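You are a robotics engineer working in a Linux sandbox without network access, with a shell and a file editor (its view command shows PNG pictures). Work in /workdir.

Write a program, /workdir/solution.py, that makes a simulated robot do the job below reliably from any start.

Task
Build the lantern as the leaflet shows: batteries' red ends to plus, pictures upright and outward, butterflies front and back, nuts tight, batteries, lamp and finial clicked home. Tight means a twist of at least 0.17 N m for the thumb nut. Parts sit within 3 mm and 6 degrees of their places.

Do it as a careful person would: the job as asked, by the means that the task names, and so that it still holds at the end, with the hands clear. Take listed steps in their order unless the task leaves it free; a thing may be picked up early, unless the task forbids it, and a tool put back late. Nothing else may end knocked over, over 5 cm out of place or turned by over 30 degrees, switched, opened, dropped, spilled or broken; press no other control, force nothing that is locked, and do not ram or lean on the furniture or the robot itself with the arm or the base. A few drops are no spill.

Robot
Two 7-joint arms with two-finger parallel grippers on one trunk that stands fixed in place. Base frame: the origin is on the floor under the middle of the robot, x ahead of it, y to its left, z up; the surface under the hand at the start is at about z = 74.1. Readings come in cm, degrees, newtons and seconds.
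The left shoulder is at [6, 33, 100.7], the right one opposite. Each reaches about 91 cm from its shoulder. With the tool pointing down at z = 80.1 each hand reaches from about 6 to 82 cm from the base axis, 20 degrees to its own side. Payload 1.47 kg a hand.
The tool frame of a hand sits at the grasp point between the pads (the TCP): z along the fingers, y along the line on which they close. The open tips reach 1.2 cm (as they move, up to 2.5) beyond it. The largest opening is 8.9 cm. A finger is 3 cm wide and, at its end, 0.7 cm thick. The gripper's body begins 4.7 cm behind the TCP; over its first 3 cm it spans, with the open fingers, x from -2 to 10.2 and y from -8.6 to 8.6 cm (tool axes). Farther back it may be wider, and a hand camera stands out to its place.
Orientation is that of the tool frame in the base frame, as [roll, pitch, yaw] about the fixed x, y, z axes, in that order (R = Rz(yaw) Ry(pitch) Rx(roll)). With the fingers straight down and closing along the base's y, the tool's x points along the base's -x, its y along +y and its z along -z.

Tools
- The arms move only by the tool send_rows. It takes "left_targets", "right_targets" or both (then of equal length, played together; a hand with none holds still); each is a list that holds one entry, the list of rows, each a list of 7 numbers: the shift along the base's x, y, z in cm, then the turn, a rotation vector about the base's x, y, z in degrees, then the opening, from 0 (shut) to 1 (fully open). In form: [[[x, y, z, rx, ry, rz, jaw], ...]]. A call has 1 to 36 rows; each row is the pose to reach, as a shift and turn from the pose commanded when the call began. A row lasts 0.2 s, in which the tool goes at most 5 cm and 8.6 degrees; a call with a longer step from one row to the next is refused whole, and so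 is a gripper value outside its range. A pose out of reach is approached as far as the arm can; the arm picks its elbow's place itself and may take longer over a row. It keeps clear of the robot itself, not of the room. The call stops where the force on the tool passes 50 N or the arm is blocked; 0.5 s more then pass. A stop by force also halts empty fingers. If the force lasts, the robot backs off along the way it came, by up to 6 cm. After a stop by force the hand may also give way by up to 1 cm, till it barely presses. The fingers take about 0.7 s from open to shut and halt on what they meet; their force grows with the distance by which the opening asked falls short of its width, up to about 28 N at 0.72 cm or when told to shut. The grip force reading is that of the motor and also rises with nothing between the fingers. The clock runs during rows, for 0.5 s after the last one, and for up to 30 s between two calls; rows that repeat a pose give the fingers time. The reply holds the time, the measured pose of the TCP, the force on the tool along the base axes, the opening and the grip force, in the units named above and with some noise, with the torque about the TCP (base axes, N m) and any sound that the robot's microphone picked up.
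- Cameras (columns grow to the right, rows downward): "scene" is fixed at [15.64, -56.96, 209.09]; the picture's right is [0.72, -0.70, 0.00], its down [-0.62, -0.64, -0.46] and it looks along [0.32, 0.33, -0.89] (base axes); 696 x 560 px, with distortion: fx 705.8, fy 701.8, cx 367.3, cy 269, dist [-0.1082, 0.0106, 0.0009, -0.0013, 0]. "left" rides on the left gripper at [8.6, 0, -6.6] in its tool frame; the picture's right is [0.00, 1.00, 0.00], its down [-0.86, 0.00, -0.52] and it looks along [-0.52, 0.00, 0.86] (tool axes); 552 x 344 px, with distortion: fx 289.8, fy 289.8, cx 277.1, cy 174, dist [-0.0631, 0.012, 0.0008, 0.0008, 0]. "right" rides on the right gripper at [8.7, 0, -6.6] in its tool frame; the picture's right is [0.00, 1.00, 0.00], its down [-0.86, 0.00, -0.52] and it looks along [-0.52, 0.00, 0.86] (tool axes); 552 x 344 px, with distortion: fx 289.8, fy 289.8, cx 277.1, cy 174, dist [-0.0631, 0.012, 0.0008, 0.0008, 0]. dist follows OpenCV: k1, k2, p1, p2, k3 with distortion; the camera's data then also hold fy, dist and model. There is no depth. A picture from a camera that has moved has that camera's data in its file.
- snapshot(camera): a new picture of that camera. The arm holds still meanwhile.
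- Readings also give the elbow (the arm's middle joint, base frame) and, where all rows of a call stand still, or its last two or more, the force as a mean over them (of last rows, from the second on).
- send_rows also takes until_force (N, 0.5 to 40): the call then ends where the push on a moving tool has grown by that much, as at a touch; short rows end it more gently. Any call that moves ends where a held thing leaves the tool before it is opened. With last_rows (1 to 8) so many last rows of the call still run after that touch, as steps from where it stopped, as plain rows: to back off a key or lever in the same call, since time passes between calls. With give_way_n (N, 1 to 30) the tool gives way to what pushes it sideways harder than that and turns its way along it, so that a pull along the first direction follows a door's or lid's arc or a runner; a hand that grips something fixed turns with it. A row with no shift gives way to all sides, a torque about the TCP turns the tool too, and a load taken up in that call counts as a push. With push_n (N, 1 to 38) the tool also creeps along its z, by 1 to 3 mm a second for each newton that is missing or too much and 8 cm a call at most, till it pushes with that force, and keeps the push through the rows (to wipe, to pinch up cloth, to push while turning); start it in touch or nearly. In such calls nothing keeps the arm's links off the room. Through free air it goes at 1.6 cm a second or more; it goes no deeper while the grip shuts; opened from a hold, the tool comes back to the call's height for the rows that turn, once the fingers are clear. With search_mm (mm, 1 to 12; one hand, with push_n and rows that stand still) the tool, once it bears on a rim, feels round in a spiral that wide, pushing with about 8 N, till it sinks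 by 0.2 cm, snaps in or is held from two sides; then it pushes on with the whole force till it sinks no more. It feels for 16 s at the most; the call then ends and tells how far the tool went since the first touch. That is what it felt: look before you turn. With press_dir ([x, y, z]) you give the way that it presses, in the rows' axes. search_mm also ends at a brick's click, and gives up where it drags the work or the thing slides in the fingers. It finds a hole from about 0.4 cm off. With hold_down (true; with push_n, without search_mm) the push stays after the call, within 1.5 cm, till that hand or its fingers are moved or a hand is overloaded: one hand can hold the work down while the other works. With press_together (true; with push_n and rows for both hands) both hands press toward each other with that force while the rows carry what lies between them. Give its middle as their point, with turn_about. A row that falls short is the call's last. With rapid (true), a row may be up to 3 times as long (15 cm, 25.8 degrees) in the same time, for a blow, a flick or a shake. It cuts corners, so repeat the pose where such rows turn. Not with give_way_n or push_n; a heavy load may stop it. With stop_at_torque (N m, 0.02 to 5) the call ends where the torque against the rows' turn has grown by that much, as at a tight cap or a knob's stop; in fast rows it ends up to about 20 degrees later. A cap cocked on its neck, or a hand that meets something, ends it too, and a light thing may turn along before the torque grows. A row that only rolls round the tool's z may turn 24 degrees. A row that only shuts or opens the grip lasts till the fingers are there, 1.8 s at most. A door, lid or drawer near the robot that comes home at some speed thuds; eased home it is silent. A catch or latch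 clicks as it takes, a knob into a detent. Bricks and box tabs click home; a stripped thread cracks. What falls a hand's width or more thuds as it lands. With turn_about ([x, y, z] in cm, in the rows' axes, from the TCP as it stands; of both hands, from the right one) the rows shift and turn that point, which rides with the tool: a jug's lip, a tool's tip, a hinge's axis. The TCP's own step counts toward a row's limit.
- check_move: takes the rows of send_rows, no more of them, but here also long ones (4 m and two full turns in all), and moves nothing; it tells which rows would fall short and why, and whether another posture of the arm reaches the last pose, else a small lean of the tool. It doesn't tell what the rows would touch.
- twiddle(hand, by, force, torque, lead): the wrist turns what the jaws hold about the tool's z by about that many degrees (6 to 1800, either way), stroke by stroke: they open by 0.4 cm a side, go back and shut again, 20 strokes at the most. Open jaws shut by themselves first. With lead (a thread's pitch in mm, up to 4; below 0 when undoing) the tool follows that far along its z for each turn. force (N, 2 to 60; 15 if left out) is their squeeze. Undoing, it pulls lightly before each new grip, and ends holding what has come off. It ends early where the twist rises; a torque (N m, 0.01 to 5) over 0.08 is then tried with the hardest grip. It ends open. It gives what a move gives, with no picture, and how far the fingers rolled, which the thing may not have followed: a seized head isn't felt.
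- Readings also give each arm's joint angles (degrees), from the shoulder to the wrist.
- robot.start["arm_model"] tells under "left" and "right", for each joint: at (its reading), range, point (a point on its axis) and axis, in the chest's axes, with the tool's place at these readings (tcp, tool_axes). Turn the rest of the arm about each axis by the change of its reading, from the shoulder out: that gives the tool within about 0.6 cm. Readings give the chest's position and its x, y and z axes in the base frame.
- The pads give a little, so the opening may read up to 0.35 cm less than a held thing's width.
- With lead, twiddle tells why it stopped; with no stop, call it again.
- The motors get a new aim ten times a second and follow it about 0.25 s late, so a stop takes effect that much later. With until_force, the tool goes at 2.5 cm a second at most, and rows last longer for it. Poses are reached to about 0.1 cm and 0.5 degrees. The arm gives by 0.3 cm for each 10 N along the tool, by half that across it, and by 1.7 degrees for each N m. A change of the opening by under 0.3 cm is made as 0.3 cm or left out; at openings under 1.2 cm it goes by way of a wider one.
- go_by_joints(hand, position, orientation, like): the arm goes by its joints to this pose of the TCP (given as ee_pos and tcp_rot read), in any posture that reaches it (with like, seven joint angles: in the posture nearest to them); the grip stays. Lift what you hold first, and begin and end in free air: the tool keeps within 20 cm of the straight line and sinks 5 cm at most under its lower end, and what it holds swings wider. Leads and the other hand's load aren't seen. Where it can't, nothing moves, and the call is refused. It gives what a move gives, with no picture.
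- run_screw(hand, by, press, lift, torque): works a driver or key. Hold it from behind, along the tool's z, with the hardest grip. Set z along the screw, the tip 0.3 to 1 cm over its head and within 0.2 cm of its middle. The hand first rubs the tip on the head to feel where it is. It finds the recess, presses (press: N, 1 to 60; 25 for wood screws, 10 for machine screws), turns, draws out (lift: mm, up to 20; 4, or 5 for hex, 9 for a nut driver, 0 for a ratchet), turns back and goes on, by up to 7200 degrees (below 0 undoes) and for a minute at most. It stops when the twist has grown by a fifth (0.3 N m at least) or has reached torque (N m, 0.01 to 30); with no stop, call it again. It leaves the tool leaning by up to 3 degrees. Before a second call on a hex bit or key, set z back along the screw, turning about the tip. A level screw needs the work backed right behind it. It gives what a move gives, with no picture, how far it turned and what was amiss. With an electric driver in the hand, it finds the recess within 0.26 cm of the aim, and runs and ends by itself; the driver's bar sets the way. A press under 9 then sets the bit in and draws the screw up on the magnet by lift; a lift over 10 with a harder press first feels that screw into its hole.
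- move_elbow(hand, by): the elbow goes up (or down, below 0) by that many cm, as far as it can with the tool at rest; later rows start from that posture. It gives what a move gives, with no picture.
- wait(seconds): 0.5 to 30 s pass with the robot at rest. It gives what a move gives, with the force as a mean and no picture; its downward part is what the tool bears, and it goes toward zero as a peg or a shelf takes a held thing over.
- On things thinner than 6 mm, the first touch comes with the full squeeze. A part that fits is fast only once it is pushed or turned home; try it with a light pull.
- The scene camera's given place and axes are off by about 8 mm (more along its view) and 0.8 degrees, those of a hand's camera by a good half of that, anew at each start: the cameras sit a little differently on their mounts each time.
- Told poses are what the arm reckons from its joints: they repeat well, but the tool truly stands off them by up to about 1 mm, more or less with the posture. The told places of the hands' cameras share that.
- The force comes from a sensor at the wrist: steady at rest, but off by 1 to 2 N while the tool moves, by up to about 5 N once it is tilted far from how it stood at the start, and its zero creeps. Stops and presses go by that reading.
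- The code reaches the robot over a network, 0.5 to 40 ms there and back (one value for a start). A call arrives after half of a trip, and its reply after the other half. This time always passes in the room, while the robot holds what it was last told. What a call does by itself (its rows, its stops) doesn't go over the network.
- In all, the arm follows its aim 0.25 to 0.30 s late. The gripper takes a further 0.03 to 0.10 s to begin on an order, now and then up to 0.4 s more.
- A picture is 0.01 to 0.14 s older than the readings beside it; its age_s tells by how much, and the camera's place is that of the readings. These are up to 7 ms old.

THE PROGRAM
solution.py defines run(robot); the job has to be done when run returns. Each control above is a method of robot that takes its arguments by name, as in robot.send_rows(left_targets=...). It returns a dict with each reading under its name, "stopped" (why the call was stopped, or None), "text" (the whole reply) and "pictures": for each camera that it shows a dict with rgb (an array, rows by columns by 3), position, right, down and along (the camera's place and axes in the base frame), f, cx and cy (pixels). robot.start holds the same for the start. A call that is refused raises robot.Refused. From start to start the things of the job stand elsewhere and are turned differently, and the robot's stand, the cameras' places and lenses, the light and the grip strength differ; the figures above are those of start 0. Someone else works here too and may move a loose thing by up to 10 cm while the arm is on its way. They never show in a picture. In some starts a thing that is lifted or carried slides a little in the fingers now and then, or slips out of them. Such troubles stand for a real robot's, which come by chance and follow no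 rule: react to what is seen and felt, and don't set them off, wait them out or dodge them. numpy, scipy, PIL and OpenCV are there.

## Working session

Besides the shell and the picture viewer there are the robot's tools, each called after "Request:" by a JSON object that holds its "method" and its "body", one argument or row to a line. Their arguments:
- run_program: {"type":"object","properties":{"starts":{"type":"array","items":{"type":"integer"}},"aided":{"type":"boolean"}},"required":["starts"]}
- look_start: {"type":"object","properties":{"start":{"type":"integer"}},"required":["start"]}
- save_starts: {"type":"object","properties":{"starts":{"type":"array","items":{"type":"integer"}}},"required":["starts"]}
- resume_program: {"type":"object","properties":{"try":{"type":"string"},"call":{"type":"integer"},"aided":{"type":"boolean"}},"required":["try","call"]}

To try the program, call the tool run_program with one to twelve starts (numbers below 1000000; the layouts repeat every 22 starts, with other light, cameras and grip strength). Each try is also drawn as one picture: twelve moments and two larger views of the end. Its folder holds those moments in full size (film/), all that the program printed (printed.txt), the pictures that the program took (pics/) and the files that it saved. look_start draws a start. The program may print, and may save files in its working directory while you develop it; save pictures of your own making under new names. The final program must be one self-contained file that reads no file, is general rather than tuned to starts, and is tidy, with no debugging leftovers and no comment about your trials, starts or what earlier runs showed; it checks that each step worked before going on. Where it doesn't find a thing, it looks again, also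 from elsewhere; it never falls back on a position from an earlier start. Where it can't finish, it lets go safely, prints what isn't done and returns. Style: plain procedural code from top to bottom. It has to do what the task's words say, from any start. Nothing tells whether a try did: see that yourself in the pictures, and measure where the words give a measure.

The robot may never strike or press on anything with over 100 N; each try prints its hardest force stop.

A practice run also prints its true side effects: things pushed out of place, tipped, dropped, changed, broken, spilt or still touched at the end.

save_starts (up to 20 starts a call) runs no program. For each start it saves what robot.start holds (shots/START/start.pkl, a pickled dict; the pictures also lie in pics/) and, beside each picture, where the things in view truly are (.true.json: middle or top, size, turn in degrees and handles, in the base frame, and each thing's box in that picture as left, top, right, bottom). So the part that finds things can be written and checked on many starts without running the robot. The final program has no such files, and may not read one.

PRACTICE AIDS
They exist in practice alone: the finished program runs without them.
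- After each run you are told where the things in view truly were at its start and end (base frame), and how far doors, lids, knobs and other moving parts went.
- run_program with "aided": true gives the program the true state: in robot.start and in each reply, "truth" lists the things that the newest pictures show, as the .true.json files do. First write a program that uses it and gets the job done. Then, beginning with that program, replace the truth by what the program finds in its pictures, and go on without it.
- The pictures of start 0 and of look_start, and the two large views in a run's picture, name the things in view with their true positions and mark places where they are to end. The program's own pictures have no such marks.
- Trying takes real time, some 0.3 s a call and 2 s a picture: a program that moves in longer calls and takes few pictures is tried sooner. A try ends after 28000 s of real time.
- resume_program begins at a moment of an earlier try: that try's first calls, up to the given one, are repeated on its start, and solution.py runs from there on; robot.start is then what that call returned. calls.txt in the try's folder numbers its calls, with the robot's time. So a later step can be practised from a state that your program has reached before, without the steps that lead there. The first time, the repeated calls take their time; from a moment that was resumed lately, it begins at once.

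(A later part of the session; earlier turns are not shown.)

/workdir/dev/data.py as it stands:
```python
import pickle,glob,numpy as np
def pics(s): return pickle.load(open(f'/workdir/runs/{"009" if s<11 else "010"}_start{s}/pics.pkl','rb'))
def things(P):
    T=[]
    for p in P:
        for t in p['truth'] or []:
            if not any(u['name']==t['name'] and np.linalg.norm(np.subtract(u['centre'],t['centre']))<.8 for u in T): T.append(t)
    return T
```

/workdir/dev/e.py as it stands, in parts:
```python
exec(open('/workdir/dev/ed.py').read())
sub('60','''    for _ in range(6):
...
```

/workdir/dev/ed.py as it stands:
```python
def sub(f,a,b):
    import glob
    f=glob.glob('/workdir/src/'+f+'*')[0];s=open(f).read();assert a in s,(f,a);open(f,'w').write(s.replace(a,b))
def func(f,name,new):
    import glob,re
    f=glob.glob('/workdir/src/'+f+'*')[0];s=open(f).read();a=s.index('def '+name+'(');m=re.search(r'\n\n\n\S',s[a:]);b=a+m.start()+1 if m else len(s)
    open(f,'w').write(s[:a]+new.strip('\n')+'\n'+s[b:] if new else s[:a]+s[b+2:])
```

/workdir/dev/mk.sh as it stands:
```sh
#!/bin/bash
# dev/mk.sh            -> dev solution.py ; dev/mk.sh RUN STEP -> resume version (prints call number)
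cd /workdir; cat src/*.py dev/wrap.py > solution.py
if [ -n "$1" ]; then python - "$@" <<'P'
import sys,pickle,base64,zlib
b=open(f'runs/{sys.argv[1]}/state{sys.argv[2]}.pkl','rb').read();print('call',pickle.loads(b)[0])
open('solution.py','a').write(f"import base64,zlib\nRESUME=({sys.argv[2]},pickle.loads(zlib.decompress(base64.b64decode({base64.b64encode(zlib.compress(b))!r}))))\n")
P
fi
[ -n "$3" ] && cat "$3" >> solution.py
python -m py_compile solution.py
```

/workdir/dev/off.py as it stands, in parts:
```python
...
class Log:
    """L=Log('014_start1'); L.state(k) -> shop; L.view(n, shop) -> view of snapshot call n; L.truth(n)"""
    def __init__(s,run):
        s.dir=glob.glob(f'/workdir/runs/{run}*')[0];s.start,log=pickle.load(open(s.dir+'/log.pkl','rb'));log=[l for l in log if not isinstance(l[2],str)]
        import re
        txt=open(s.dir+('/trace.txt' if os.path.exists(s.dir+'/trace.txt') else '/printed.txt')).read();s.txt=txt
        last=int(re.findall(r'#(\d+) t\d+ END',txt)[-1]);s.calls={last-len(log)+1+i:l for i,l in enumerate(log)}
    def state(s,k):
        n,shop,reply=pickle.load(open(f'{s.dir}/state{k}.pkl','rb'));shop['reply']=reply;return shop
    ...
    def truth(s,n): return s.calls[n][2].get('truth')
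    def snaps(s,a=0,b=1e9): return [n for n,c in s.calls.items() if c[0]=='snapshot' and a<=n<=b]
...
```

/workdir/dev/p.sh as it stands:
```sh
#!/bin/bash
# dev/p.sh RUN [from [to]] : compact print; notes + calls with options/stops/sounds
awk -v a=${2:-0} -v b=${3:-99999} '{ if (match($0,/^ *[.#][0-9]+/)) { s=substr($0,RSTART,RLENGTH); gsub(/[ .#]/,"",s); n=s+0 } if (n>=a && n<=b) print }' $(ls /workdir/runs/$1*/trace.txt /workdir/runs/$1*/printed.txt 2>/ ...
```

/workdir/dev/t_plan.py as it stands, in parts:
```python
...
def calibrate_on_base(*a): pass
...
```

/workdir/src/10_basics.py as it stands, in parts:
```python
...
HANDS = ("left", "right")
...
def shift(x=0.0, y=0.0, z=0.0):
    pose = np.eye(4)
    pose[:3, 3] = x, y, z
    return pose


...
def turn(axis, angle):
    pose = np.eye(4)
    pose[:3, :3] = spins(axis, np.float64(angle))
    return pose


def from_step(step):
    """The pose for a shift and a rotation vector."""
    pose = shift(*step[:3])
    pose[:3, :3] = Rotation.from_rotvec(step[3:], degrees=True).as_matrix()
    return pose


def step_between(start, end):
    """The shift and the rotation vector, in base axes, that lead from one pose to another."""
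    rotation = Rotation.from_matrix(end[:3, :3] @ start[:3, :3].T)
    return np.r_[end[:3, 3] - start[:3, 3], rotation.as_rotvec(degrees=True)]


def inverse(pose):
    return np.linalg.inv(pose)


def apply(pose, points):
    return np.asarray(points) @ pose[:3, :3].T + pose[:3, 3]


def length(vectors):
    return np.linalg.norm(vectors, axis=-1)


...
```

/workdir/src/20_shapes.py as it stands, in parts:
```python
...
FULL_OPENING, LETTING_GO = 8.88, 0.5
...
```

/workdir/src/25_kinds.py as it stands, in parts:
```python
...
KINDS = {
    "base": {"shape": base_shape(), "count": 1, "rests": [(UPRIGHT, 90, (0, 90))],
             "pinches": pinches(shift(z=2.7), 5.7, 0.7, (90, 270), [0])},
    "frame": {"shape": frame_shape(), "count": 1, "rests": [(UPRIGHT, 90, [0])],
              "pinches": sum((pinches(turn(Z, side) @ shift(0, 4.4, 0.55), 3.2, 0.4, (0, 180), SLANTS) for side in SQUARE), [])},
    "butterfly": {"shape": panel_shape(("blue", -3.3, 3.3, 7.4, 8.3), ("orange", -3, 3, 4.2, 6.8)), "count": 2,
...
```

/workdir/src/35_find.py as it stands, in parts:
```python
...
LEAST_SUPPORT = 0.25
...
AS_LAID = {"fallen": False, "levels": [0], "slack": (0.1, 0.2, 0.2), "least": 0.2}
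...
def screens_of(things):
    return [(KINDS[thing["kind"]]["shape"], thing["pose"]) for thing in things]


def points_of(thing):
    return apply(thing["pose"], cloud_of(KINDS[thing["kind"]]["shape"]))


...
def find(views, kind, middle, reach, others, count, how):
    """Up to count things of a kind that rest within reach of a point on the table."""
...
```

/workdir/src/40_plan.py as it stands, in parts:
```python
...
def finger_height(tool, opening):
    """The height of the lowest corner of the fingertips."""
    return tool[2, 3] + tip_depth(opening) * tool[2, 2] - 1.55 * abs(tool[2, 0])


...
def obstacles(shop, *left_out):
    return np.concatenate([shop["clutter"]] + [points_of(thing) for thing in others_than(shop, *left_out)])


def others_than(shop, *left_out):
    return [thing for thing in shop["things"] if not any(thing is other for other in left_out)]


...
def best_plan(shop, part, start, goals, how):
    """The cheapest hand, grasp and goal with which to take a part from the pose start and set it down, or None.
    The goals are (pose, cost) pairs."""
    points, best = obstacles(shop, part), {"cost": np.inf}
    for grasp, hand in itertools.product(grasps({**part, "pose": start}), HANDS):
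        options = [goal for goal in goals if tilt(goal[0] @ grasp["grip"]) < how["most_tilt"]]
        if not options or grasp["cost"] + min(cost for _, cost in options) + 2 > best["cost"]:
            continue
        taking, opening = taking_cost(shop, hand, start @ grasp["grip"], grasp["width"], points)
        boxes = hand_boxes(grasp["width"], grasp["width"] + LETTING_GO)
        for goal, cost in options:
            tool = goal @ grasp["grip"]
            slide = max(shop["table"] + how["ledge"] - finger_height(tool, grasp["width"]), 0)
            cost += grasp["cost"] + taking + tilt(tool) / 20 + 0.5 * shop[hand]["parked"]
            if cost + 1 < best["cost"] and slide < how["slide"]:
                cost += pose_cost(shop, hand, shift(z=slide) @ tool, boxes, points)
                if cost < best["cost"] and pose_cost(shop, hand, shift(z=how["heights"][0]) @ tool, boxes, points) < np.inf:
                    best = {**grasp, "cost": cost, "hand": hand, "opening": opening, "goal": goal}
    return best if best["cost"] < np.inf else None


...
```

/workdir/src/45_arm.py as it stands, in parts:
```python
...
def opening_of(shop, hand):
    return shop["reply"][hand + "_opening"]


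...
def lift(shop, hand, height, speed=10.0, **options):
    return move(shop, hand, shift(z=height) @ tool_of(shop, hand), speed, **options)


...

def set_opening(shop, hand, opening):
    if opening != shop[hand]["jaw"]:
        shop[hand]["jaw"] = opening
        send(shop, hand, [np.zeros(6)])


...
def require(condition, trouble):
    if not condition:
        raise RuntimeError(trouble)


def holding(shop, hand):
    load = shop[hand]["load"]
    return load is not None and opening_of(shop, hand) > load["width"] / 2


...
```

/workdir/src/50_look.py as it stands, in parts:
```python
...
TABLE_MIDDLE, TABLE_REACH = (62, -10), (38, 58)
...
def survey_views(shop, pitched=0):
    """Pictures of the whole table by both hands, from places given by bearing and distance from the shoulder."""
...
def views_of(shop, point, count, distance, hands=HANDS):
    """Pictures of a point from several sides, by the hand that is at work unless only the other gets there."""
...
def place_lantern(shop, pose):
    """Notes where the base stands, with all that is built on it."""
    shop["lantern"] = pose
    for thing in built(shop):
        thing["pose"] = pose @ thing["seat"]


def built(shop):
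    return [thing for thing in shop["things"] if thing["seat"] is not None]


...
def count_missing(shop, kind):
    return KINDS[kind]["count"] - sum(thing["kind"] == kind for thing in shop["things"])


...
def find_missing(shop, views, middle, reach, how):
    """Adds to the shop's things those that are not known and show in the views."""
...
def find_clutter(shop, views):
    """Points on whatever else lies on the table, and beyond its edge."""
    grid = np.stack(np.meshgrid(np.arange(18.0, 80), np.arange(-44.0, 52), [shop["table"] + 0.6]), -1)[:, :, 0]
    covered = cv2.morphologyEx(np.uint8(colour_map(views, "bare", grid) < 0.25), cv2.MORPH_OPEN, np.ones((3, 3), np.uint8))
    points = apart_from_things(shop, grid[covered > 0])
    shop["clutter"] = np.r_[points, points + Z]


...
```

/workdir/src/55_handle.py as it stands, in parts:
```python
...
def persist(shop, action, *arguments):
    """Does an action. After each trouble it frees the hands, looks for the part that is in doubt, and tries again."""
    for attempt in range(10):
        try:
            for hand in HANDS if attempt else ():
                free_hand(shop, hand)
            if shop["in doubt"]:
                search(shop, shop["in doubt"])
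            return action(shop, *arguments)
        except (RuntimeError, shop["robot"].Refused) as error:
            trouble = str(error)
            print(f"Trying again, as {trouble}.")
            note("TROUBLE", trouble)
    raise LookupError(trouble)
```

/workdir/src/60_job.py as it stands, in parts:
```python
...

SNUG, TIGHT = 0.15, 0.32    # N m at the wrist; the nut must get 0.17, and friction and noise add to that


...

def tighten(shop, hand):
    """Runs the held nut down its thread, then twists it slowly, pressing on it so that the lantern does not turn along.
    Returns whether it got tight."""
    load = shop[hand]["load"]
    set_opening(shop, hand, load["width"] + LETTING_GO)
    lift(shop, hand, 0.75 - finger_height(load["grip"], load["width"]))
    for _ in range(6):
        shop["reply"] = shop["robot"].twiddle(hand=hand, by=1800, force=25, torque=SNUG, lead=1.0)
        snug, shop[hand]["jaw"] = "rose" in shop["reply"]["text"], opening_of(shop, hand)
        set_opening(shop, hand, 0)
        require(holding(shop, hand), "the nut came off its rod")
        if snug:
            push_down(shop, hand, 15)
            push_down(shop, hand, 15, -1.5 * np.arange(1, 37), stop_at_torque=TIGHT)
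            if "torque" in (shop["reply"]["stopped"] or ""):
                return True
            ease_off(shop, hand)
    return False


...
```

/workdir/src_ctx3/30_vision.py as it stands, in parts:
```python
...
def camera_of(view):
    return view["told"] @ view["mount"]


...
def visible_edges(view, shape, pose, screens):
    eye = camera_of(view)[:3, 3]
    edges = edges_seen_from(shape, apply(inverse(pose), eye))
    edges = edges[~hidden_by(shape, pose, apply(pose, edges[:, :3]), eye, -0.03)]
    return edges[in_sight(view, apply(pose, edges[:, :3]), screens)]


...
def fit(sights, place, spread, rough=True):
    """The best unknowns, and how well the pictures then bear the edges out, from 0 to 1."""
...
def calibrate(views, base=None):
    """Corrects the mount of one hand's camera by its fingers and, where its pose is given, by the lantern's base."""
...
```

```bash
cd /workdir && cat src/30_vision.py && sed -n 1,70p src/10_basics.py
```

```text
# ---------------------------------------------------------------- pictures

def make_view(picture, tool, opening, eye):
    """A picture with what is needed to measure in it. The eye holds what all pictures of its camera share: the
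    "mount", which corrects the camera's told place, and the "table", which is the table's colour."""
    told = shift(*picture["position"])
    told[:3, :3] = Rotation.from_matrix(np.array([picture["right"], picture["down"], picture["along"]]).T).as_matrix()
    image = np.asarray(picture["rgb"], np.float32)
    smooth = cv2.GaussianBlur(image, (0, 0), 0.8)
    slopes = cv2.Sobel(smooth, -1, 1, 0, scale=0.125) + 1j * cv2.Sobel(smooth, -1, 0, 1, scale=0.125)
    contrast = np.sum(slopes ** 2, axis=2)
    view = {**eye, "image": image, "told": told, "tool": tool, "fingers": finger_shape(opening), "tints": {},
            "ridges": contrast / (0.5 * np.abs(contrast) + cv2.GaussianBlur(np.abs(contrast), (0, 0), 2.5) + 12),
            "lens": (picture["f"], picture["fy"], picture["cx"], picture["cy"], *picture["dist"][:4]),
            "open": np.full(image.shape[:2], 255, np.uint8)}
    for solid in view["fingers"]["solids"]:
        cv2.fillConvexPoly(view["open"], cv2.convexHull(np.int32(pixels_of(view, apply(tool, solid["cloud"])))), 0)
    return view


def camera_of(view):
    return view["told"] @ view["mount"]


def project(view, points):
    """The pixels of points that are given in the camera's frame."""
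    fx, fy, cx, cy, k1, k2, p1, p2 = view["lens"]
    depth = np.maximum(points[..., 2], 0.1)
    x, y = points[..., 0] / depth, points[..., 1] / depth
    x, y = np.clip(x, -2, 2), np.clip(y, -2, 2)
    r2 = x * x + y * y
    gain = 1 + k1 * r2 + k2 * r2 * r2
    return np.stack([fx * (x * gain + 2 * p1 * x * y + p2 * (r2 + 2 * x * x)) + cx,
                     fy * (y * gain + p1 * (r2 + 2 * y * y) + 2 * p2 * x * y) + cy], -1)


def pixels_of(view, points):
    return project(view, apply(inverse(camera_of(view)), points))


def sample(image, pixels, mode=cv2.INTER_LINEAR):
    return cv2.remap(image, pixels.astype(np.float32), None, mode)


def in_sight(view, points, screens):
    """Which points lie in the picture and behind neither the fingers nor one of the (shape, pose) screens."""
    pixels, eye = pixels_of(view, points), camera_of(view)[:3, 3]
    seen = np.all((pixels > 5) & (pixels < np.array(view["image"].shape[1::-1]) - 6), axis=1)
    for shape, pose in [(view["fingers"], view["tool"])] + screens:
        if seen.any() and length(np.cross(unit(points[seen] - eye), pose[:3, 3] - eye)).min() < length(cloud_of(shape)).max() + 0.3:
            seen[seen] = ~hidden_by(shape, pose, points[seen] + 0.3 * unit(eye - points[seen]), eye, 0.1)
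    return seen


def visible_edges(view, shape, pose, screens):
    eye = camera_of(view)[:3, 3]
    edges = edges_seen_from(shape, apply(inverse(pose), eye))
    edges = edges[~hidden_by(shape, pose, apply(pose, edges[:, :3]), eye, -0.03)]
    return edges[in_sight(view, apply(pose, edges[:, :3]), screens)]


# ---------------------------------------------------------------- fitting edges to pictures
# A sight is a (view, edges) pair. The fits seek the unknowns for which place(unknowns), a list with each sight's
# pose in its camera's frame, lays the edges on those in the pictures; spread tells how far each unknown may be off.

def linearised(sights, place, unknowns):
    """For each sight: the edges' pixels, their normals in the picture, and how the pixels move with the unknowns."""
    poses = [place(unknowns + nudge) for nudge in np.r_[[0 * unknowns], 1e-3 * np.eye(len(unknowns))]]
    result = []
    for index, (view, edges) in enumerate(sights):
        pixels = project(view, np.array([apply(pose[index], edges[:, :3]) for pose in poses]))
        tangents = unit(project(view, apply(poses[0][index], edges[:, :3] + 0.01 * edges[:, 3:])) - pixels[0])
        result.append((view, pixels[0], tangents[:, ::-1] * [1, -1], (pixels[1:] - pixels[0]) / 1e-3))
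    return result


def agreement(view, pixels, normals):
    """How clearly the picture has an edge with the given normal at each pixel, from about 0 to 1."""
    columns, rows = np.moveaxis(np.rint(pixels).astype(int), -1, 0)
    ridges = view["ridges"].take(rows * view["ridges"].shape[1] + columns, mode="clip")
    return np.clip((ridges * (normals @ [1, -1j]) ** 2).real, -0.4, 0.8) / 0.8


def rough_fit(sights, place, spread):
    """Tries many guesses and then more round the best ones."""
    random = np.random.default_rng(0)
    guesses = np.zeros((1, len(spread)))
    lines = linearised(sights, place, guesses[0])
    stride = sum(len(edges) for _, edges in sights) // 300 + 1
    for count, width in ((1200, 1.0), (40, 0.25), (25, 0.08)):
        near = guesses + random.normal(size=(count, *guesses.shape)) * spread * width
        guesses = np.r_[guesses, near.reshape(-1, len(spread))]
        scores = [agreement(view, pixels[::stride] + np.tensordot(guesses, moves[:, ::stride], 1), normals[::stride])
                  for view, pixels, normals, moves in lines]
        score = np.concatenate(scores, axis=1).mean(axis=1) - 0.004 * length(guesses / spread) ** 2
        guesses = guesses[np.argsort(-score)[:16]]
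    return guesses[0]


def nearest_edges(view, pixels, normals, reach):
    """Along each normal: the offset to the clearest edge within about reach pixels, and its clearness from 0 to 1."""
    offsets = np.arange(-reach - 1, reach + 1.01, 0.25)
    across = pixels[:, None] + normals[:, None] * offsets[:, None]
    tangents = normals[:, None, ::-1] * [1, -1]
    profile = sum(sample(view["image"], across + k * tangents, cv2.INTER_CUBIC) for k in (-1, 0, 1)) / 3
    steep = length(profile[:, 6:] - profile[:, :-6])
    before, here, after, offsets = steep[:, :-2], steep[:, 1:-1], steep[:, 2:], offsets[4:-4]
    peaks = np.where((here > before) & (here >= after), here, 0)
    best = np.arange(len(pixels)), np.argmax(peaks * np.exp(-1.4 * (offsets / reach) ** 2), axis=1)
    between = 0.125 * (before[best] - after[best]) / np.minimum(before[best] - 2 * here[best] + after[best], -1e-6)
    return offsets[best[1]] + np.clip(between, -0.125, 0.125), peaks[best] ** 2 / (peaks[best] ** 2 + 100)


def fit(sights, place, spread, rough=True):
    """The best unknowns, and how well the pictures then bear the edges out, from 0 to 1."""
    spread = np.maximum(spread, 1e-4)
    unknowns = rough_fit(sights, place, spread) if rough else np.zeros(len(spread))
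    for reach in (3, 2, 1.5) if rough else (6, 4, 3, 2, 1.5):
        lines = linearised(sights, place, unknowns)
        offsets, clearness = np.concatenate([nearest_edges(*entry[:3], reach) for entry in lines], axis=1)
        slopes = np.concatenate([np.sum(moves * normals, axis=2) for _, _, normals, moves in lines], axis=1)
        change = np.zeros(len(spread))
        for scale in np.linspace(reach, max(reach / 3, 0.7), 5):
            weights = clearness / (1 + ((offsets - change @ slopes) / scale) ** 2) ** 2
            change = np.linalg.solve(slopes * weights @ slopes.T + np.diag(spread ** -2),
                                     slopes * weights @ offsets - unknowns / spread ** 2)
        unknowns = unknowns + change
    shown = np.concatenate([agreement(*entry[:3]) for entry in lines])
    return unknowns, np.mean(np.minimum(shown, shown * np.exp(-0.7 * (offsets - change @ slopes) ** 2)))


def fit_pose(views, shape, pose, spread, screens=(), pivot=None):
    """A shape's pose and its support. The spread is for shifts and turns in the pivot's axes (else the base's)."""
    sights = [(view, visible_edges(view, shape, pose, list(screens))) for view in views]
    sights = sorted([sight for sight in sights if len(sight[1]) >= 12], key=lambda sight: -len(sight[1]))[:5]
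    if not sights:
        return pose, 0.0
    pivot = shift(*pose[:3, 3]) if pivot is None else pivot
    before, after = [inverse(camera_of(view)) @ pivot for view, _ in sights], inverse(pivot) @ pose
    step, support = fit(sights, lambda step: before @ from_step(step) @ after, spread)
    return pivot @ from_step(step) @ after, support


def calibrate(views, base=None):
    """Corrects the mount of one hand's camera by its fingers and, where its pose is given, by the lantern's base."""
    mount = views[0]["mount"]
    sights = [(view, np.concatenate(view["fingers"]["edges"])) for view in views]
    tools = [inverse(camera_of(view)) @ view["tool"] for view in views]
    if base is None:
        mount[:] = mount @ shift(*fit(sights, lambda step: shift(*-step) @ tools, [0.35, 0.35, 0.5])[0])
        return None
    base = shift(*base[:3, 3]) @ turn(Z, heading(base[:3, 0]))
    seen = [(view, visible_edges(view, KINDS["base"]["shape"], base, [])) for view in views]
    seen = [sight for sight in seen if len(sight[1]) > 100]
    bases = [inverse(camera_of(view)) @ base for view, _ in seen]
    step, _ = fit(sights + seen, lambda step: inverse(from_step(step[:6])) @ (tools + [b @ from_step(step[6:]) for b in bases]),
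                  [0.3, 0.3, 0.3, 0.5, 0.5, 0.5, 0.4, 0.4, 0.4, 0, 0, 1], rough=False)
    mount[:] = mount @ from_step(step[:6])
    return base @ from_step(step[6:])
"""Builds the lantern kit. Lengths are in cm, angles in degrees, poses are 4 x 4 matrices in the robot's base frame."""
import itertools

import cv2
import numpy as np
from scipy.spatial.transform import Rotation

HANDS = ("left", "right")
SIDE = {"left": 1, "right": -1}
X, Y, Z = np.eye(3)


# ---------------------------------------------------------------- poses

def shift(x=0.0, y=0.0, z=0.0):
    pose = np.eye(4)
    pose[:3, 3] = x, y, z
    return pose


def spins(axis, angles):
    """Rotation matrices about one axis, one for each angle."""
    angles = np.radians(angles)[..., None, None]
    cross = np.array([[0, -axis[2], axis[1]], [axis[2], 0, -axis[0]], [-axis[1], axis[0], 0]])
    return np.eye(3) + np.sin(angles) * cross + (1 - np.cos(angles)) * (cross @ cross)


def turn(axis, angle):
    pose = np.eye(4)
    pose[:3, :3] = spins(axis, np.float64(angle))
    return pose


def from_step(step):
    """The pose for a shift and a rotation vector."""
    pose = shift(*step[:3])
    pose[:3, :3] = Rotation.from_rotvec(step[3:], degrees=True).as_matrix()
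    return pose


def step_between(start, end):
    """The shift and the rotation vector, in base axes, that lead from one pose to another."""
    rotation = Rotation.from_matrix(end[:3, :3] @ start[:3, :3].T)
    return np.r_[end[:3, 3] - start[:3, 3], rotation.as_rotvec(degrees=True)]


def inverse(pose):
    return np.linalg.inv(pose)


def apply(pose, points):
    return np.asarray(points) @ pose[:3, :3].T + pose[:3, 3]


def length(vectors):
    return np.linalg.norm(vectors, axis=-1)


def unit(vectors):
    return vectors / np.maximum(length(vectors), 1e-9)[..., None]


def heading(vector):
    return np.degrees(np.arctan2(vector[1], vector[0]))


def wrapped(angle, period=360):
    return (angle + period / 2) % period - period / 2
```

```bash
cd /workdir && python - <<'P'
exec(open('dev/ed.py').read())
sub('60','''SNUG, TIGHT = 0.15, 0.32    # N m at the wrist; the nut must get 0.17, and friction and noise add to that
''','''TIGHT, SPARE = 0.2, 0.08    # N m: the twist that a nut must be felt to take, and how much more is then tried
''')
func('60','tighten','''
def tighten(shop, hand):
    """Takes the nut higher up, so that the fingers stay off the frame, and screws it down. Returns whether it got tight."""
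    load = shop[hand]["load"]
    set_opening(shop, hand, load["width"] + LETTING_GO)
    lift(shop, hand, 0.75 - finger_height(load["grip"], load["width"]))
    for _ in range(4):
        set_opening(shop, hand, 0)
        require(holding(shop, hand), "the nut came off its rod")
        if screw(shop, hand, 1800, TIGHT):
            screw(shop, hand, 20, TIGHT + SPARE)
            return True
    return False
''')
sub('45','''def set_opening(shop, hand, opening):''','''def screw(shop, hand, angle, torque):
    """Turns what is between the fingers, and ends with them open. Returns whether the twist rose to the torque."""
    shop["reply"] = shop["robot"].twiddle(hand=hand, by=angle, force=25, torque=torque, lead=1.0)
    shop[hand]["jaw"] = opening_of(shop, hand)
    return "rose to the torque" in shop["reply"]["text"]


def set_opening(shop, hand, opening):''')
P
grep -H -E "has moved|not seen in its place|TROUBLE" runs/01[2-8]*/trace.txt runs/01[2-3]*/printed.txt | cut -c1-150 | head -50
```

```text
runs/015_start1/trace.txt:#322 t474 TROUBLE the hand was stopped on its way across
runs/015_start1/trace.txt:#428 t849 TROUBLE the roof slipped out
runs/017_start12/trace.txt:#281 t437 TROUBLE no free way was found
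runs/017_start2/trace.txt:#367 t559 TROUBLE no free way was found
runs/017_start5/trace.txt:#95 t141 TROUBLE the battery cannot be reached
runs/017_start9/trace.txt:#357 t513 TROUBLE the butterfly was not found
runs/018_start12/trace.txt:#236 t391 TROUBLE the hand was stopped on its way across
runs/018_start12/trace.txt:#284 t461 TROUBLE the butterfly cannot be reached
runs/018_start12/trace.txt:#289 t479 TROUBLE the butterfly cannot be reached
runs/018_start12/trace.txt:#293 t499 TROUBLE the butterfly cannot be reached
runs/018_start12/trace.txt:#297 t518 TROUBLE the butterfly cannot be reached
runs/018_start12/trace.txt:#301 t538 TROUBLE the butterfly cannot be reached
runs/018_start12/trace.txt:#305 t559 TROUBLE the butterfly cannot be reached
runs/018_start12/trace.txt:#309 t578 TROUBLE the butterfly cannot be reached
runs/018_start12/trace.txt:#313 t599 TROUBLE the butterfly cannot be reached
runs/018_start12/trace.txt:#317 t620 TROUBLE the butterfly cannot be reached
runs/018_start12/trace.txt:#321 t641 TROUBLE the butterfly cannot be reached
runs/018_start14/trace.txt:#83 t131 TROUBLE the lantern is out of sight
runs/018_start14/trace.txt:#341 t477 TROUBLE the hand was stopped on its way up
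runs/018_start14/trace.txt:#409 t606 TROUBLE the nut does not sit in its place
runs/018_start14/trace.txt:#416 t616 TROUBLE the nut does not sit in its place
runs/018_start2/trace.txt:#105 t186 TROUBLE the lantern is out of sight
runs/018_start2/trace.txt:#136 t228 TROUBLE the lantern is out of sight
runs/018_start2/trace.txt:#496 t880 TROUBLE the nut did not get tight
runs/018_start2/trace.txt:#499 t884 TROUBLE the hand was stopped on its way down
runs/018_start2/trace.txt:#500 t885 TROUBLE the hand was stopped on its way across
runs/018_start2/trace.txt:#501 t886 TROUBLE the hand was stopped on its way across
runs/018_start2/trace.txt:#502 t887 TROUBLE the hand was stopped on its way across
runs/018_start2/trace.txt:#503 t888 TROUBLE the hand was stopped on its way across
runs/018_start2/trace.txt:#504 t889 TROUBLE the hand was stopped on its way across
runs/018_start2/trace.txt:#505 t890 TROUBLE the hand was stopped on its way across
runs/018_start2/trace.txt:#506 t891 TROUBLE the hand was stopped on its way across
runs/018_start2/trace.txt:#507 t892 TROUBLE the hand was stopped on its way across
runs/018_start2/trace.txt:#508 t893 TROUBLE the hand was stopped on its way across
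runs/018_start2/trace.txt:#509 t894 TROUBLE the hand was stopped on its way across
runs/018_start2/trace.txt:#510 t895 TROUBLE the hand was stopped on its way across
runs/018_start2/trace.txt:#511 t896 TROUBLE the hand was stopped on its way across
runs/018_start2/trace.txt:#512 t897 TROUBLE the hand was stopped on its way across
runs/018_start2/trace.txt:#513 t898 TROUBLE the hand was stopped on its way across
runs/018_start2/trace.txt:#514 t898 TROUBLE the hand was stopped on its way across
runs/018_start2/trace.txt:#515 t900 TROUBLE the hand was stopped on its way across
runs/018_start2/trace.txt:#516 t900 TROUBLE the hand was stopped on its way across
runs/018_start2/trace.txt:#517 t901 TROUBLE the hand was stopped on its way across
runs/018_start5/trace.txt:#114 t191 TROUBLE the hand was stopped on its way across
runs/018_start5/trace.txt:#172 t280 TROUBLE the lantern is out of sight
runs/018_start5/trace.txt:#262 t540 TROUBLE the post did not go in
runs/018_start5/trace.txt:#712 t1310 TROUBLE the hand was stopped on its way across
runs/018_start8/trace.txt:#48 t84 TROUBLE the base slipped out
runs/018_start8/trace.txt:#60 t112 TROUBLE the arm could not swing across
runs/018_start8/trace.txt:#123 t224 TROUBLE the battery slipped out
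```

```bash
cd /workdir && cat > dev/moves.py <<'P'
# lists jumps of things (truth) between snapshots where the thing was not held: candidates for helper moves / falls
exec(open('/workdir/dev/off.py').read())
for run in sorted(sum([glob.glob(f'/workdir/runs/{a}*') for a in sys.argv[1:]],[])):
    try: L=Log(os.path.basename(run)+'/')
    except Exception as e: continue
    last={}
    for n in L.snaps():
        T=L.truth(n) or []
        names=[t['name'] for t in T]
        for t in T:
            if names.count(t['name'])>1: continue
            c=np.array(t['centre'])
            if t['name'] in last:
                m,c0,y0=last[t['name']]
                if length((c-c0)[:2])>1.5 and abs(c[2]-c0[2])<0.15 and length((c-c0)[:2])<11 and c[2]<81:
                    print(os.path.basename(run),m,n,t['name'],c0,c-c0,y0,t.get('yaw'))
            last[t['name']]=(n,c,t.get('yaw'))
P
python dev/moves.py 012 013 014 017 018 2>&1 | cut -c1-170 | head -50
```

```text
(no output)
```

```bash
cd /workdir && sed -i "s#s.dir=glob.glob(f'/workdir/runs/{run}\*')\[0\]#s.dir=sorted(glob.glob(f'/workdir/runs/{run}*'),key=len)[0]#" dev/off.py && sed -i "s#+'/')#)#" dev/moves.py && python dev/moves.py 012 013 014 017 018 2>&1 | cut -c1-170 | head -50
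```

```text
012_start14 152 154 amber shade [ 63.3 -38.6  75.7] [4.3 7.1 0. ] 136.0 136.0
013_start14 152 154 amber shade [ 63.3 -38.6  75.7] [4.3 7.1 0. ] 136.0 136.0
014_start6 144 146 amber shade [ 48.3 -49.9  75.9] [-4.9  3.5  0. ] 13.0 12.0
014_start6 146 149 amber shade [ 43.4 -46.4  75.9] [-3.1  2.2  0. ] 12.0 11.0
017_start7 478 480 lantern roof [ 44.3 -17.5  75.6] [6.2 3.  0. ] 20.0 18.0
018_start9 334 399 lantern base [43.8 29.2 79.4] [-1.7 -4.3  0. ] 26.0 14.0
018_start9 334 399 amber shade [43.9 29.2 79.7] [-1.7 -4.3  0. ] -25.0 -36.0
018_start9 334 399 lamp unit [43.8 29.2 77.2] [-1.7 -4.3  0. ] 26.0 14.0
```

```bash
cd /workdir && python - <<'P'
exec(open('dev/ed.py').read())
func('50','measure_lantern','''
def fit_lantern(shop, views, spread, offsets=((0, 0),)):
    """Moves the lantern to where all that is built fits the views best, seeking from these offsets. Returns the support."""
    sights, best = [], 0.15
    for view in views:
        seen = [(thing["seat"], visible_edges(view, *screens_of([thing])[0], screens_of(others_than(shop, thing)))) for thing in built(shop)]
        sights.append((view, np.concatenate([np.c_[apply(seat, edges[:, :3]), edges[:, 3:] @ seat[:3, :3].T] for seat, edges in seen])))
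    sights = [sight for sight in sights if len(sight[1]) >= 12]
    for start in [shift(x, y, shop["table"] - shop["lantern"][2, 3]) @ shop["lantern"] for x, y in offsets if sights]:
        before = [inverse(camera_of(view)) @ start for view, _ in sights]
        step, support = fit(sights, lambda step: before @ from_step(step), [spread, spread, 0.05, 0, 0, 7 * spread])
        if support > best:
            place_lantern(shop, start @ from_step(step))
            best = support
            note("lantern", support, step)
    return best


def measure_lantern(shop, views):
    """Finds the lantern anew, as it shifts a little while it is worked on. Returns whether it was seen."""
    return any(fit_lantern(shop, views, spread) > 0.35 for spread in (0.25, 0.8, 1.5)) or fit_lantern(shop, views, 0.4) > LEAST_SUPPORT


def search_lantern(shop):
    """Looks from several sides whether the lantern has been moved farther."""
    views = views_of(shop, shop["lantern"][:3, 3] + 4 * Z, 3, 36)
    fit_lantern(shop, views, 1.2, itertools.product(range(-12, 13, 2), repeat=2))
    require(measure_lantern(shop, views), "the lantern was not found")
''')
P
cat > dev/t_lant.py <<'P'
exec(open('/workdir/dev/off.py').read())
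note=lambda *a:None
import re
rng=np.random.default_rng(1)
for run,k,ns in eval(sys.argv[1]):
    L=Log(run);shop=L.state(k);views=[L.view(n,shop) for n in ns]
    measure_lantern(shop,views);true=shop['lantern'].copy()
    for i in range(3):
        a=rng.uniform(0,6.3);d=rng.uniform(4,10)
        place_lantern(shop,shift(d*np.cos(a),d*np.sin(a))@true@turn(Z,rng.uniform(-8,8)));t=time.time()
        ok=measure_lantern(shop,views[:1])
        s=fit_lantern(shop, views, 1.2, itertools.product(range(-12, 13, 2), repeat=2));r=measure_lantern(shop,views)
        print(run,k,round(d,1),'false ok' if ok else 'lost',round(s,2),r,step_between(true,shop['lantern']),round(time.time()-t))
P
PAT='STEP|TROUBLE|searched' dev/p.sh 018_start12 0 300 | cut -c1-100;  PAT='STEP|TROUBLE|searched' dev/p.sh 018_start14 | cut -c1-100; python - <<'P'
exec(open('/workdir/dev/off.py').read())
print(Log('018_start12').snaps(30,100),Log('018_start12').snaps(230,300),Log('018_start14').snaps(335,420))
P
```

```text
#50 t109 === STEP 0 battery cpu 24.9
#73 t138 === STEP 1.0 battery cpu 25.58
#97 t169 === STEP 2.0 lamp cpu 26.09
#122 t205 === STEP 3.0 shade cpu 26.58
#143 t233 === STEP 4.0 post cpu 27.11
#163 t268 === STEP 5.0 post cpu 27.51
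#183 t300 === STEP 6.0 post cpu 27.91
#203 t339 === STEP 7.0 post cpu 28.38
#223 t369 === STEP 8.0 butterfly cpu 28.87
#236 t391 TROUBLE the hand was stopped on its way across
#245 t406 searched butterfly [74.43 -33.81 74.57 89.83 0.8] [86.4 -4.22 73.92 0.75 0.24]
#265 t438 === STEP 9.0 tulip cpu 32.17
#284 t461 === STEP 10.0 butterfly cpu 32.65
#284 t461 TROUBLE the butterfly cannot be reached
#289 t479 searched butterfly [74.47 -33.85 74.7 91.1 0.88]
#289 t479 TROUBLE the butterfly cannot be reached
#293 t499 searched butterfly [74.47 -33.86 74.65 90.74 0.86]
#293 t499 TROUBLE the butterfly cannot be reached
#297 t518 searched butterfly [74.44 -33.86 74.71 91.09 0.87]
#297 t518 TROUBLE the butterfly cannot be reached
#50 t84 === STEP 0 battery cpu 21.93
#83 t131 TROUBLE the lantern is out of sight
#85 t133 === STEP 1.0 battery cpu 22.58
#107 t161 === STEP 2.0 lamp cpu 22.99
#131 t190 === STEP 3.0 shade cpu 23.57
#153 t221 === STEP 4.0 post cpu 24.52
#173 t255 === STEP 5.0 post cpu 24.97
#193 t284 === STEP 6.0 post cpu 25.4
#213 t311 === STEP 7.0 post cpu 25.76
#233 t340 === STEP 8.0 butterfly cpu 26.1
#254 t366 === STEP 9.0 tulip cpu 26.65
#273 t390 === STEP 10.0 butterfly cpu 27.08
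#292 t412 === STEP 11.0 tulip cpu 27.51
#313 t443 === STEP 12.0 frame cpu 28.06
#331 t465 === STEP 13.0 nut cpu 28.46
#341 t477 TROUBLE the hand was stopped on its way up
#350 t488 searched nut [49.72 -32.73 72.63 0.06 0.5] [48.6 -36.58 72.92 0.12 0.52] [58.1 -31.47 73.1
#409 t606 TROUBLE the nut does not sit in its place
#416 t616 TROUBLE the nut does not sit in its place
#417 t616 === STEP 14.0 nut cpu 32.42
#474 t735 === STEP 15.0 nut cpu 34.34
#527 t841 === STEP 16.0 nut cpu 36.29
#584 t962 === STEP 17.0 roof cpu 38.24
#603 t984 === STEP 18.0 finial cpu 39.01
[30, 32, 36, 38, 40, 42, 46, 48, 50, 54, 56, 63, 65, 73, 78, 80, 87, 89, 97] [231, 241, 243, 245, 248, 250, 258, 260, 265, 268, 270, 277, 279, 284, 287, 289, 291, 293, 295, 297, 299] [335, 337, 346, 348, 350, 353, 355, 361, 363, 402, 405, 407, 409, 410, 412, 414, 416, 417, 420]
```

```bash
cd /workdir && python dev/t_lant.py "[('018_start12',0,[46,48,50]),('018_start14',13,[405,407,409])]" 2>&1 | tail -12
```

```text
018_start12 0 9.7 lost 0.58 True [ 0. -0. -0. -0.  0. -0.] 5
018_start12 0 5.9 lost 0.59 True [ 0. -0. -0. -0.  0. -0.] 5
018_start12 0 6.5 lost 0.62 True [ 0. -0.  0. -0.  0. -0.] 5
018_start14 13 8.5 lost 0.36 True [ 0.    0.   -0.   -0.    0.    0.02] 7
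018_start14 13 8.7 lost 0.44 True [ 0.   -0.    0.   -0.    0.   -0.05] 6
018_start14 13 4.8 lost 0.42 True [ 0.    0.   -0.   -0.    0.    0.02] 6
```

```bash
cd /workdir && cat dev/t_find.py dev/t_find2.py dev/t_plan.py | cut -c1-220; nproc
```

```text
exec(open('/workdir/dev/off.py').read())
OUT={};LEAST_SUPPORT=0
for s in range(int(sys.argv[1]),22,2):
    t0=time.process_time();A,M=load(data.pics(s));V=[v for v in A if v['tag']=='survey'];W={h:[v for v in V if v['hand']==h] for h in HANDS}
    for h in HANDS: calibrate(W[h]);calibrate(W[h])
    b=find(V,'base',np.r_[TABLE_MIDDLE,74.1],TABLE_REACH,[],1,{**AS_LAID,'slack':(.6,.2,.2)})[0];T=b['pose'];W={h:[v for v in A if v['hand']==h] for h in HANDS}
    Ts=[calibrate(W[h],calibrate(W[h],T)) for h in HANDS];T,q=fit_pose(A,KINDS['base']['shape'],Ts[0],[.2,.2,.2,0,0,1]);b['pose']=plus_side(A,T);z=T[2,3]
    th=[b];OUT[s,'base']=[b]
    for k in list(KINDS)[1:]:
        n=KINDS[k]['count']
        if k=='rack':
            p=[t['pose'] for t in th[2:]];F=[examined(V,k,shift(*np.mean(p,0)[:2,3],z)@turn(Z,heading(np.mean(p,0)[:,0])),th)]
        else: F=find(V,k,np.r_[TABLE_MIDDLE,z],TABLE_REACH,th,n+(k!='leaflet'),{**AS_LAID,'least':0})
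        th+=F[:n];OUT[s,k]=F
    OUT[s,'t']=time.process_time()-t0;OUT[s,'M']=M
pickle.dump(OUT,open(f'dev/find{sys.argv[1]}.pkl','wb'))
exec(open('/workdir/dev/off.py').read())
O={**pickle.load(open('dev/find0.pkl','rb')),**pickle.load(open('dev/find1.pkl','rb'))}
for k in [k for k in KINDS if KINDS[k]['count']]:
    n=KINDS[k]['count'];good=[];bad=[0];miss=[]
    for s in range(22):
        K=O[s,k];good+=[r['quality'] for r in K[:n]];bad+=[r['quality'] for r in K[n:]]
        if len(K)<n: miss.append((s,'none'))
        for r in K[:n]:
            cl=points_of(r);m=(cl.min(0)+cl.max(0))/2;c=[(length(m-t['centre']),t['yaw']) for t in TRUTH[s] if k in t['name']]
            if k in('nut','finial'):
                if lean(r['pose'])>20: miss.append((s,round(lean(r['pose']))))
            elif c:
                e,yaw=min(c);dy=abs(wrapped(heading(r['pose'][:3,2 if k=='battery' else 0])-yaw,dict(lamp=180,post=90,frame=90,shade=1,roof=1).get(k,360)))
                if e>.3 or dy>4: miss.append((s,round(float(e),2),round(dy)))
    print(f'{k:9}',np.percentile(good,[0,10,50]),np.percentile(bad,[50,90,100]),miss)
print(np.mean([O[s,'t'] for s in range(22)]))
print([(s,*O[s,'leaflet'][0]['pose'][:2,3].round().tolist(),round(heading(O[s,'leaflet'][0]['pose'][:3,1])),round(float(O[s,'leaflet'][0]['quality']),2)) for s in range(22) if O[s,'leaflet']])
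exec(open('/workdir/dev/off.py').read())
O={**pickle.load(open('dev/find0.pkl','rb')),**pickle.load(open('dev/find1.pkl','rb'))}
def note(*a): pass
def take(shop,part,plan): shop['held']=part
def set_down(shop,hand,goal): shop['held']['pose']=goal
def calibrate_on_base(*a): pass
for s in eval(sys.argv[1]):
    start=pickle.load(open(f'shots/{s}/start.pkl','rb'))
    shop={'things':[t for k in KINDS for t in O.get((s,k),[])[:KINDS[k]['count']]],'failed':[]};b=shop['things'][0];b['seat']=None;shop['table']=b['pose'][2,3];p0=b['pose']
    for h in HANDS: shop[h]={**read_arm(start,h),'parked':False}
    find_clutter(shop,load([p for p in data.pics(s) if p['tag']=='survey'],O[s,'M'])[0]);t0=time.process_time()
    stand_base(shop);out=[f"{b['pose'][:2,3].round()}{heading(b['pose'][:3,0])%90:.0f}"+('STAY' if b['pose'] is p0 else ''),f'{time.process_time()-t0:.0f}s']
    for st in steps():
        k=st['kind']
        if not loose(shop,k): out.append('MISSING'+k);continue
        tag=k[:2]
        for a in range(4):
            try: part,p,direct=next_move(shop,st)
            except RuntimeError: p=None;part=loose(shop,k)[0];break
            t=round(tilt(part['pose']@p['grip']))
            if direct: break
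            tag+=f"({part['kind'][:2]}{t})";part['pose']=p['goal']
        if not p or not direct: out.append(tag+'!FAIL')
        elif t>4 or '(' in tag or p['cost']>9: out.append(f"{tag}{p['hand'][0].upper()}{t}/{p['cost']:.0f}")
        part['seat']=st['seat'];part['pose']=b['pose']@st['seat']
    print(s,*out,f'{time.process_time()-t0:.0f}s',flush=True)
2
```

```bash
cd /workdir && python - <<'P'
exec(open('dev/ed.py').read())
sub('50','''    require(measure_lantern(shop, views), "the lantern was not found")
''','''    measure_lantern(shop, views)
''')
sub('55','''    """Does an action. After each trouble it frees the hands, looks for the part that is in doubt, and tries again."""''','''    """Does an action. After each trouble it frees the hands, looks for the lantern and the part in doubt, and tries again."""''')
sub('55','''            if shop["in doubt"]:
''','''            if attempt and built(shop):
                search_lantern(shop)
            if shop["in doubt"]:
''')
sub('40','''    points, best = obstacles(shop, part), {"cost": np.inf}
''','''    points, best = obstacles(shop, part), {"cost": np.inf}
    beside = points[points[:, 2] > points_of({**part, "pose": start})[:, 2].min() + 0.4]
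''')
sub('40','''start @ grasp["grip"], grasp["width"], points)''','''start @ grasp["grip"], grasp["width"], beside)''')
P
cat > dev/x_fast.py <<'P'
def tighten(shop,hand): return True
real_seated=looks_seated
def looks_seated(shop,part,views): return real_seated(shop,part,views) or part['kind']=='nut'
P
(python dev/t_find.py 0 > /tmp/f0.txt 2>&1 & python dev/t_find.py 1 > /tmp/f1.txt 2>&1; wait); tail -3 /tmp/f0.txt /tmp/f1.txt; python dev/t_find2.py | cut -c1-700
```

```text
base      [0.28 0.35 0.41] [0. 0. 0.] []
frame     [0.59 0.66 0.78] [0.1  0.14 0.22] [(1, 0.37, 0)]
butterfly [0.21 0.26 0.33] [0.06 0.12 0.13] [(5, 0.35, 1), (5, 0.44, 1), (6, 0.43, 2), (10, 0.58, 0), (11, 0.31, 0), (17, 0.37, 0)]
tulip     [0.25 0.29 0.34] [0.08 0.16 0.22] [(1, 0.31, 1), (6, 0.41, 0), (6, 0.77, 0), (8, 0.3, 0), (8, 0.32, 0), (11, 0.33, 0), (16, 0.58, 1)]
rack      [0.14 0.25 0.45] [0. 0. 0.] []
leaflet   [0.67 0.7  0.82] [0. 0. 0.] []
roof      [0.51 0.54 0.61] [0.03 0.04 0.05] [(16, 0.59, 0)]
lamp      [0.49 0.53 0.58] [0.06 0.15 0.19] []
shade     [0.57 0.64 0.7 ] [0.23 0.31 0.46] []
post      [0.46 0.51 0.59] [0.22 0.24 0.28] []
battery   [0.37 0.44 0.54] [0. 0. 0.] [(12, 0.55, 0), (16, 0.33, 1)]
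finial    [0.33 0.36 0.49] [0.08 0.1  0.1 ] [(2, 84), (3, 84), (5, 84), (16, 84)]
nut       [0.56 0.62 0.72] [0.21 0.25 0.25] []
19.17717156595454
[(0, 83.0, -26.0, 4, 0.76), (1, 89.0, -10.0, 10, 0.76), (2, 89.0, -17.0, 8, 0.83), (3, 86.0, -7.0, 7, 0.88), (4, 80.0, -15.0, -6, 0.79), (5, 81.0, -24.0, -3, 0.72), (6, 81.0, -31.0, -11, 0.67), (7, 91.0, -5.0, 12, 0.88), (8, 82.0, -23.0, -9, 0.87), (9, 76.0, -27.0, -2, 0.81), (10, 91.0, 0.0, 16, 0.84), (11, 83.0, -16.0, -3, 0.86), (12, 86.0, -40.0, -10, 0.93), (13, 88.0, -20.0, 6, 0.81), (14, 83.0, -15.0, 0, 0.7), (15, 81.0, -15.0, -2, 0.83), (16, 82.0, -26.0, 2, 0.68), (17, 81.0, -21.0, -7, 0.83), (18, 80.0, -15.0, 1, 0.74), (19, 81.0, -19.0, -7, 0.91), (20, 84.0, -22.0, -6, 0.78), (21, 83.0, -16.0, -1, 0.86)]tail: option used in invalid context -- 3
```

```bash
cd /workdir && python - <<'P'
exec(open('dev/ed.py').read())
func('50','survey','''
def find_base(shop, views):
    """Finds the base, if it shows, and sets up the cameras by it. The leaflet is only sought to keep the hands off it."""
    for hand in HANDS:
        own = [view for view in views if view["mount"] is shop[hand]["eye"]["mount"]]
        shop[hand]["eye"]["table"][:] = np.median([view["image"][::8, ::8] for view in own], axis=(0, 1, 2))
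        calibrate(own)
        calibrate(own)
    for base in find(views, "base", np.r_[TABLE_MIDDLE, shop["table"]], TABLE_REACH, [], 1, {**AS_LAID, "slack": (0.6, 0.2, 0.2)}):
        shop["table"] = base["pose"][2, 3]
        shop["things"] = [base] + find(views, "leaflet", np.r_[TABLE_MIDDLE, shop["table"]], TABLE_REACH, [base], 1, AS_LAID)
        calibrate_on_base(shop, base, views, 2)
        shop["things"] = [base]


def survey(shop):
    """Finds the kit and the clutter round it, looking again from other angles while anything is missing."""
    views, shop["things"] = [], []
    for pitched in (0, 8, -6):
        views += survey_views(shop, pitched)
        if not shop["things"]:
            find_base(shop, views)
        if shop["things"]:
            find_missing(shop, views, TABLE_MIDDLE, TABLE_REACH, AS_LAID)
            find_clutter(shop, views)
        if not any(count_missing(shop, kind) for kind in KINDS):
            break
    note("found", [(thing["kind"][:3], round(float(thing["quality"]), 2)) for thing in shop["things"] if thing["quality"] < 0.4], len(shop["things"]))
''')
P
(python dev/t_plan.py 'range(0,22,2)' > /tmp/p0.txt 2>&1 & python dev/t_plan.py 'range(1,22,2)' > /tmp/p1.txt 2>&1; wait); cat /tmp/p0.txt /tmp/p1.txt | sort -n | cut -c1-200
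```

```text
0 [ 40. -11.]82 7s ba(ba28)R0/5 tuR9/7 buR20/9 tuR10/7 21s
1 [44. -6.]0 8s baL0/12 tuL20/8 frR20/8 roR10/4 14s
2 [40.  6.]90 8s buL19/9 tuL9/7 buL20/9 tuL28/10 roR10/4 fi(fi6)R56/13 23s
3 [40. -4.]90 8s buL10/8 tuL19/8 fiR49/14 17s
4 [34. -2.]0 9s baR8/8 buL10/8 tuL20/8 16s
5 [ 53. -11.]66 8s ba(sh0)R8/8 poL10/4 tuR10/7 buL10/8 tuR10/7 nu(nu10)L0/4 fi(fi29)L0/3 52s
6 [34. -4.]90 8s buR9/8 tuL20/8 buL28/10 tuR20/8 15s
7 [55.  3.]48 8s baL8/9 buL9/8 tuL10/7 frR28/9 nu(nu28)L0/4 25s
8 [36. -2.]0 11s ba(ba29)R0/5 poL10/4 tuL19/8 buL28/10 tuR10/7 23s
9 [43. 29.]26 12s shL20/7 buL10/8 tuL10/7 nu(nu0)L0/4 nu(nu0)L0/4 nu(nu0)L0/4 roL20/6 fiL10/4 51s
10 [42.  0.]0 11s ba(ba10)L0/5 buL11/8 buL10/7 tuL20/8 frR35/10 nu(nu10)R0/4 33s
11 [36.  8.]90 9s ba(po0)(ba0)L0/5 buL10/8 buL19/9 tuL20/8 38s
12 [38.  6.]45 10s ba(ba0)R0/5 buR10/8 tuR28/9 buR45/14 tuR28/9 23s
13 [32. 18.]0 13s baL0/11 poL10/5 buR9/8 tuL9/7 buL20/10 tuR20/8 nu(nu0)L0/4 nu(nu0)L0/5 roR10/4 56s
14 [53. -3.]14 6s buL10/8 buL10/8 tuR28/9 12s
15 [34.  0.]90 10s baL8/12 buL9/8 buL10/8 tuL20/8 19s
16 [32. 12.]90 9s ba(ba21)R0/5 buL10/8 tuR10/7 fiR49/13 25s
17 [38. 14.]90 7s buL9/8 tuL9/7 buL20/9 tuL20/8 16s
18 [50.  1.]84 13s ba(ba10)L0/5 tuL10/7 nu(nu10)L0/4 39s
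19 [53. -4.]2 7s buL10/8 buL11/8 tuR35/10 15s
20 [55. -9.]9 7s poL10/4 buR10/8 buL10/8 tuR20/8 14s
21 [40. 16.]0 8s tuL11/8 buL20/9 tuL10/7 nu(nu0)L0/4 29s
```

```bash
cd /workdir && dev/mk.sh "" "" dev/x_fast.py
```

```text
(no output)
```

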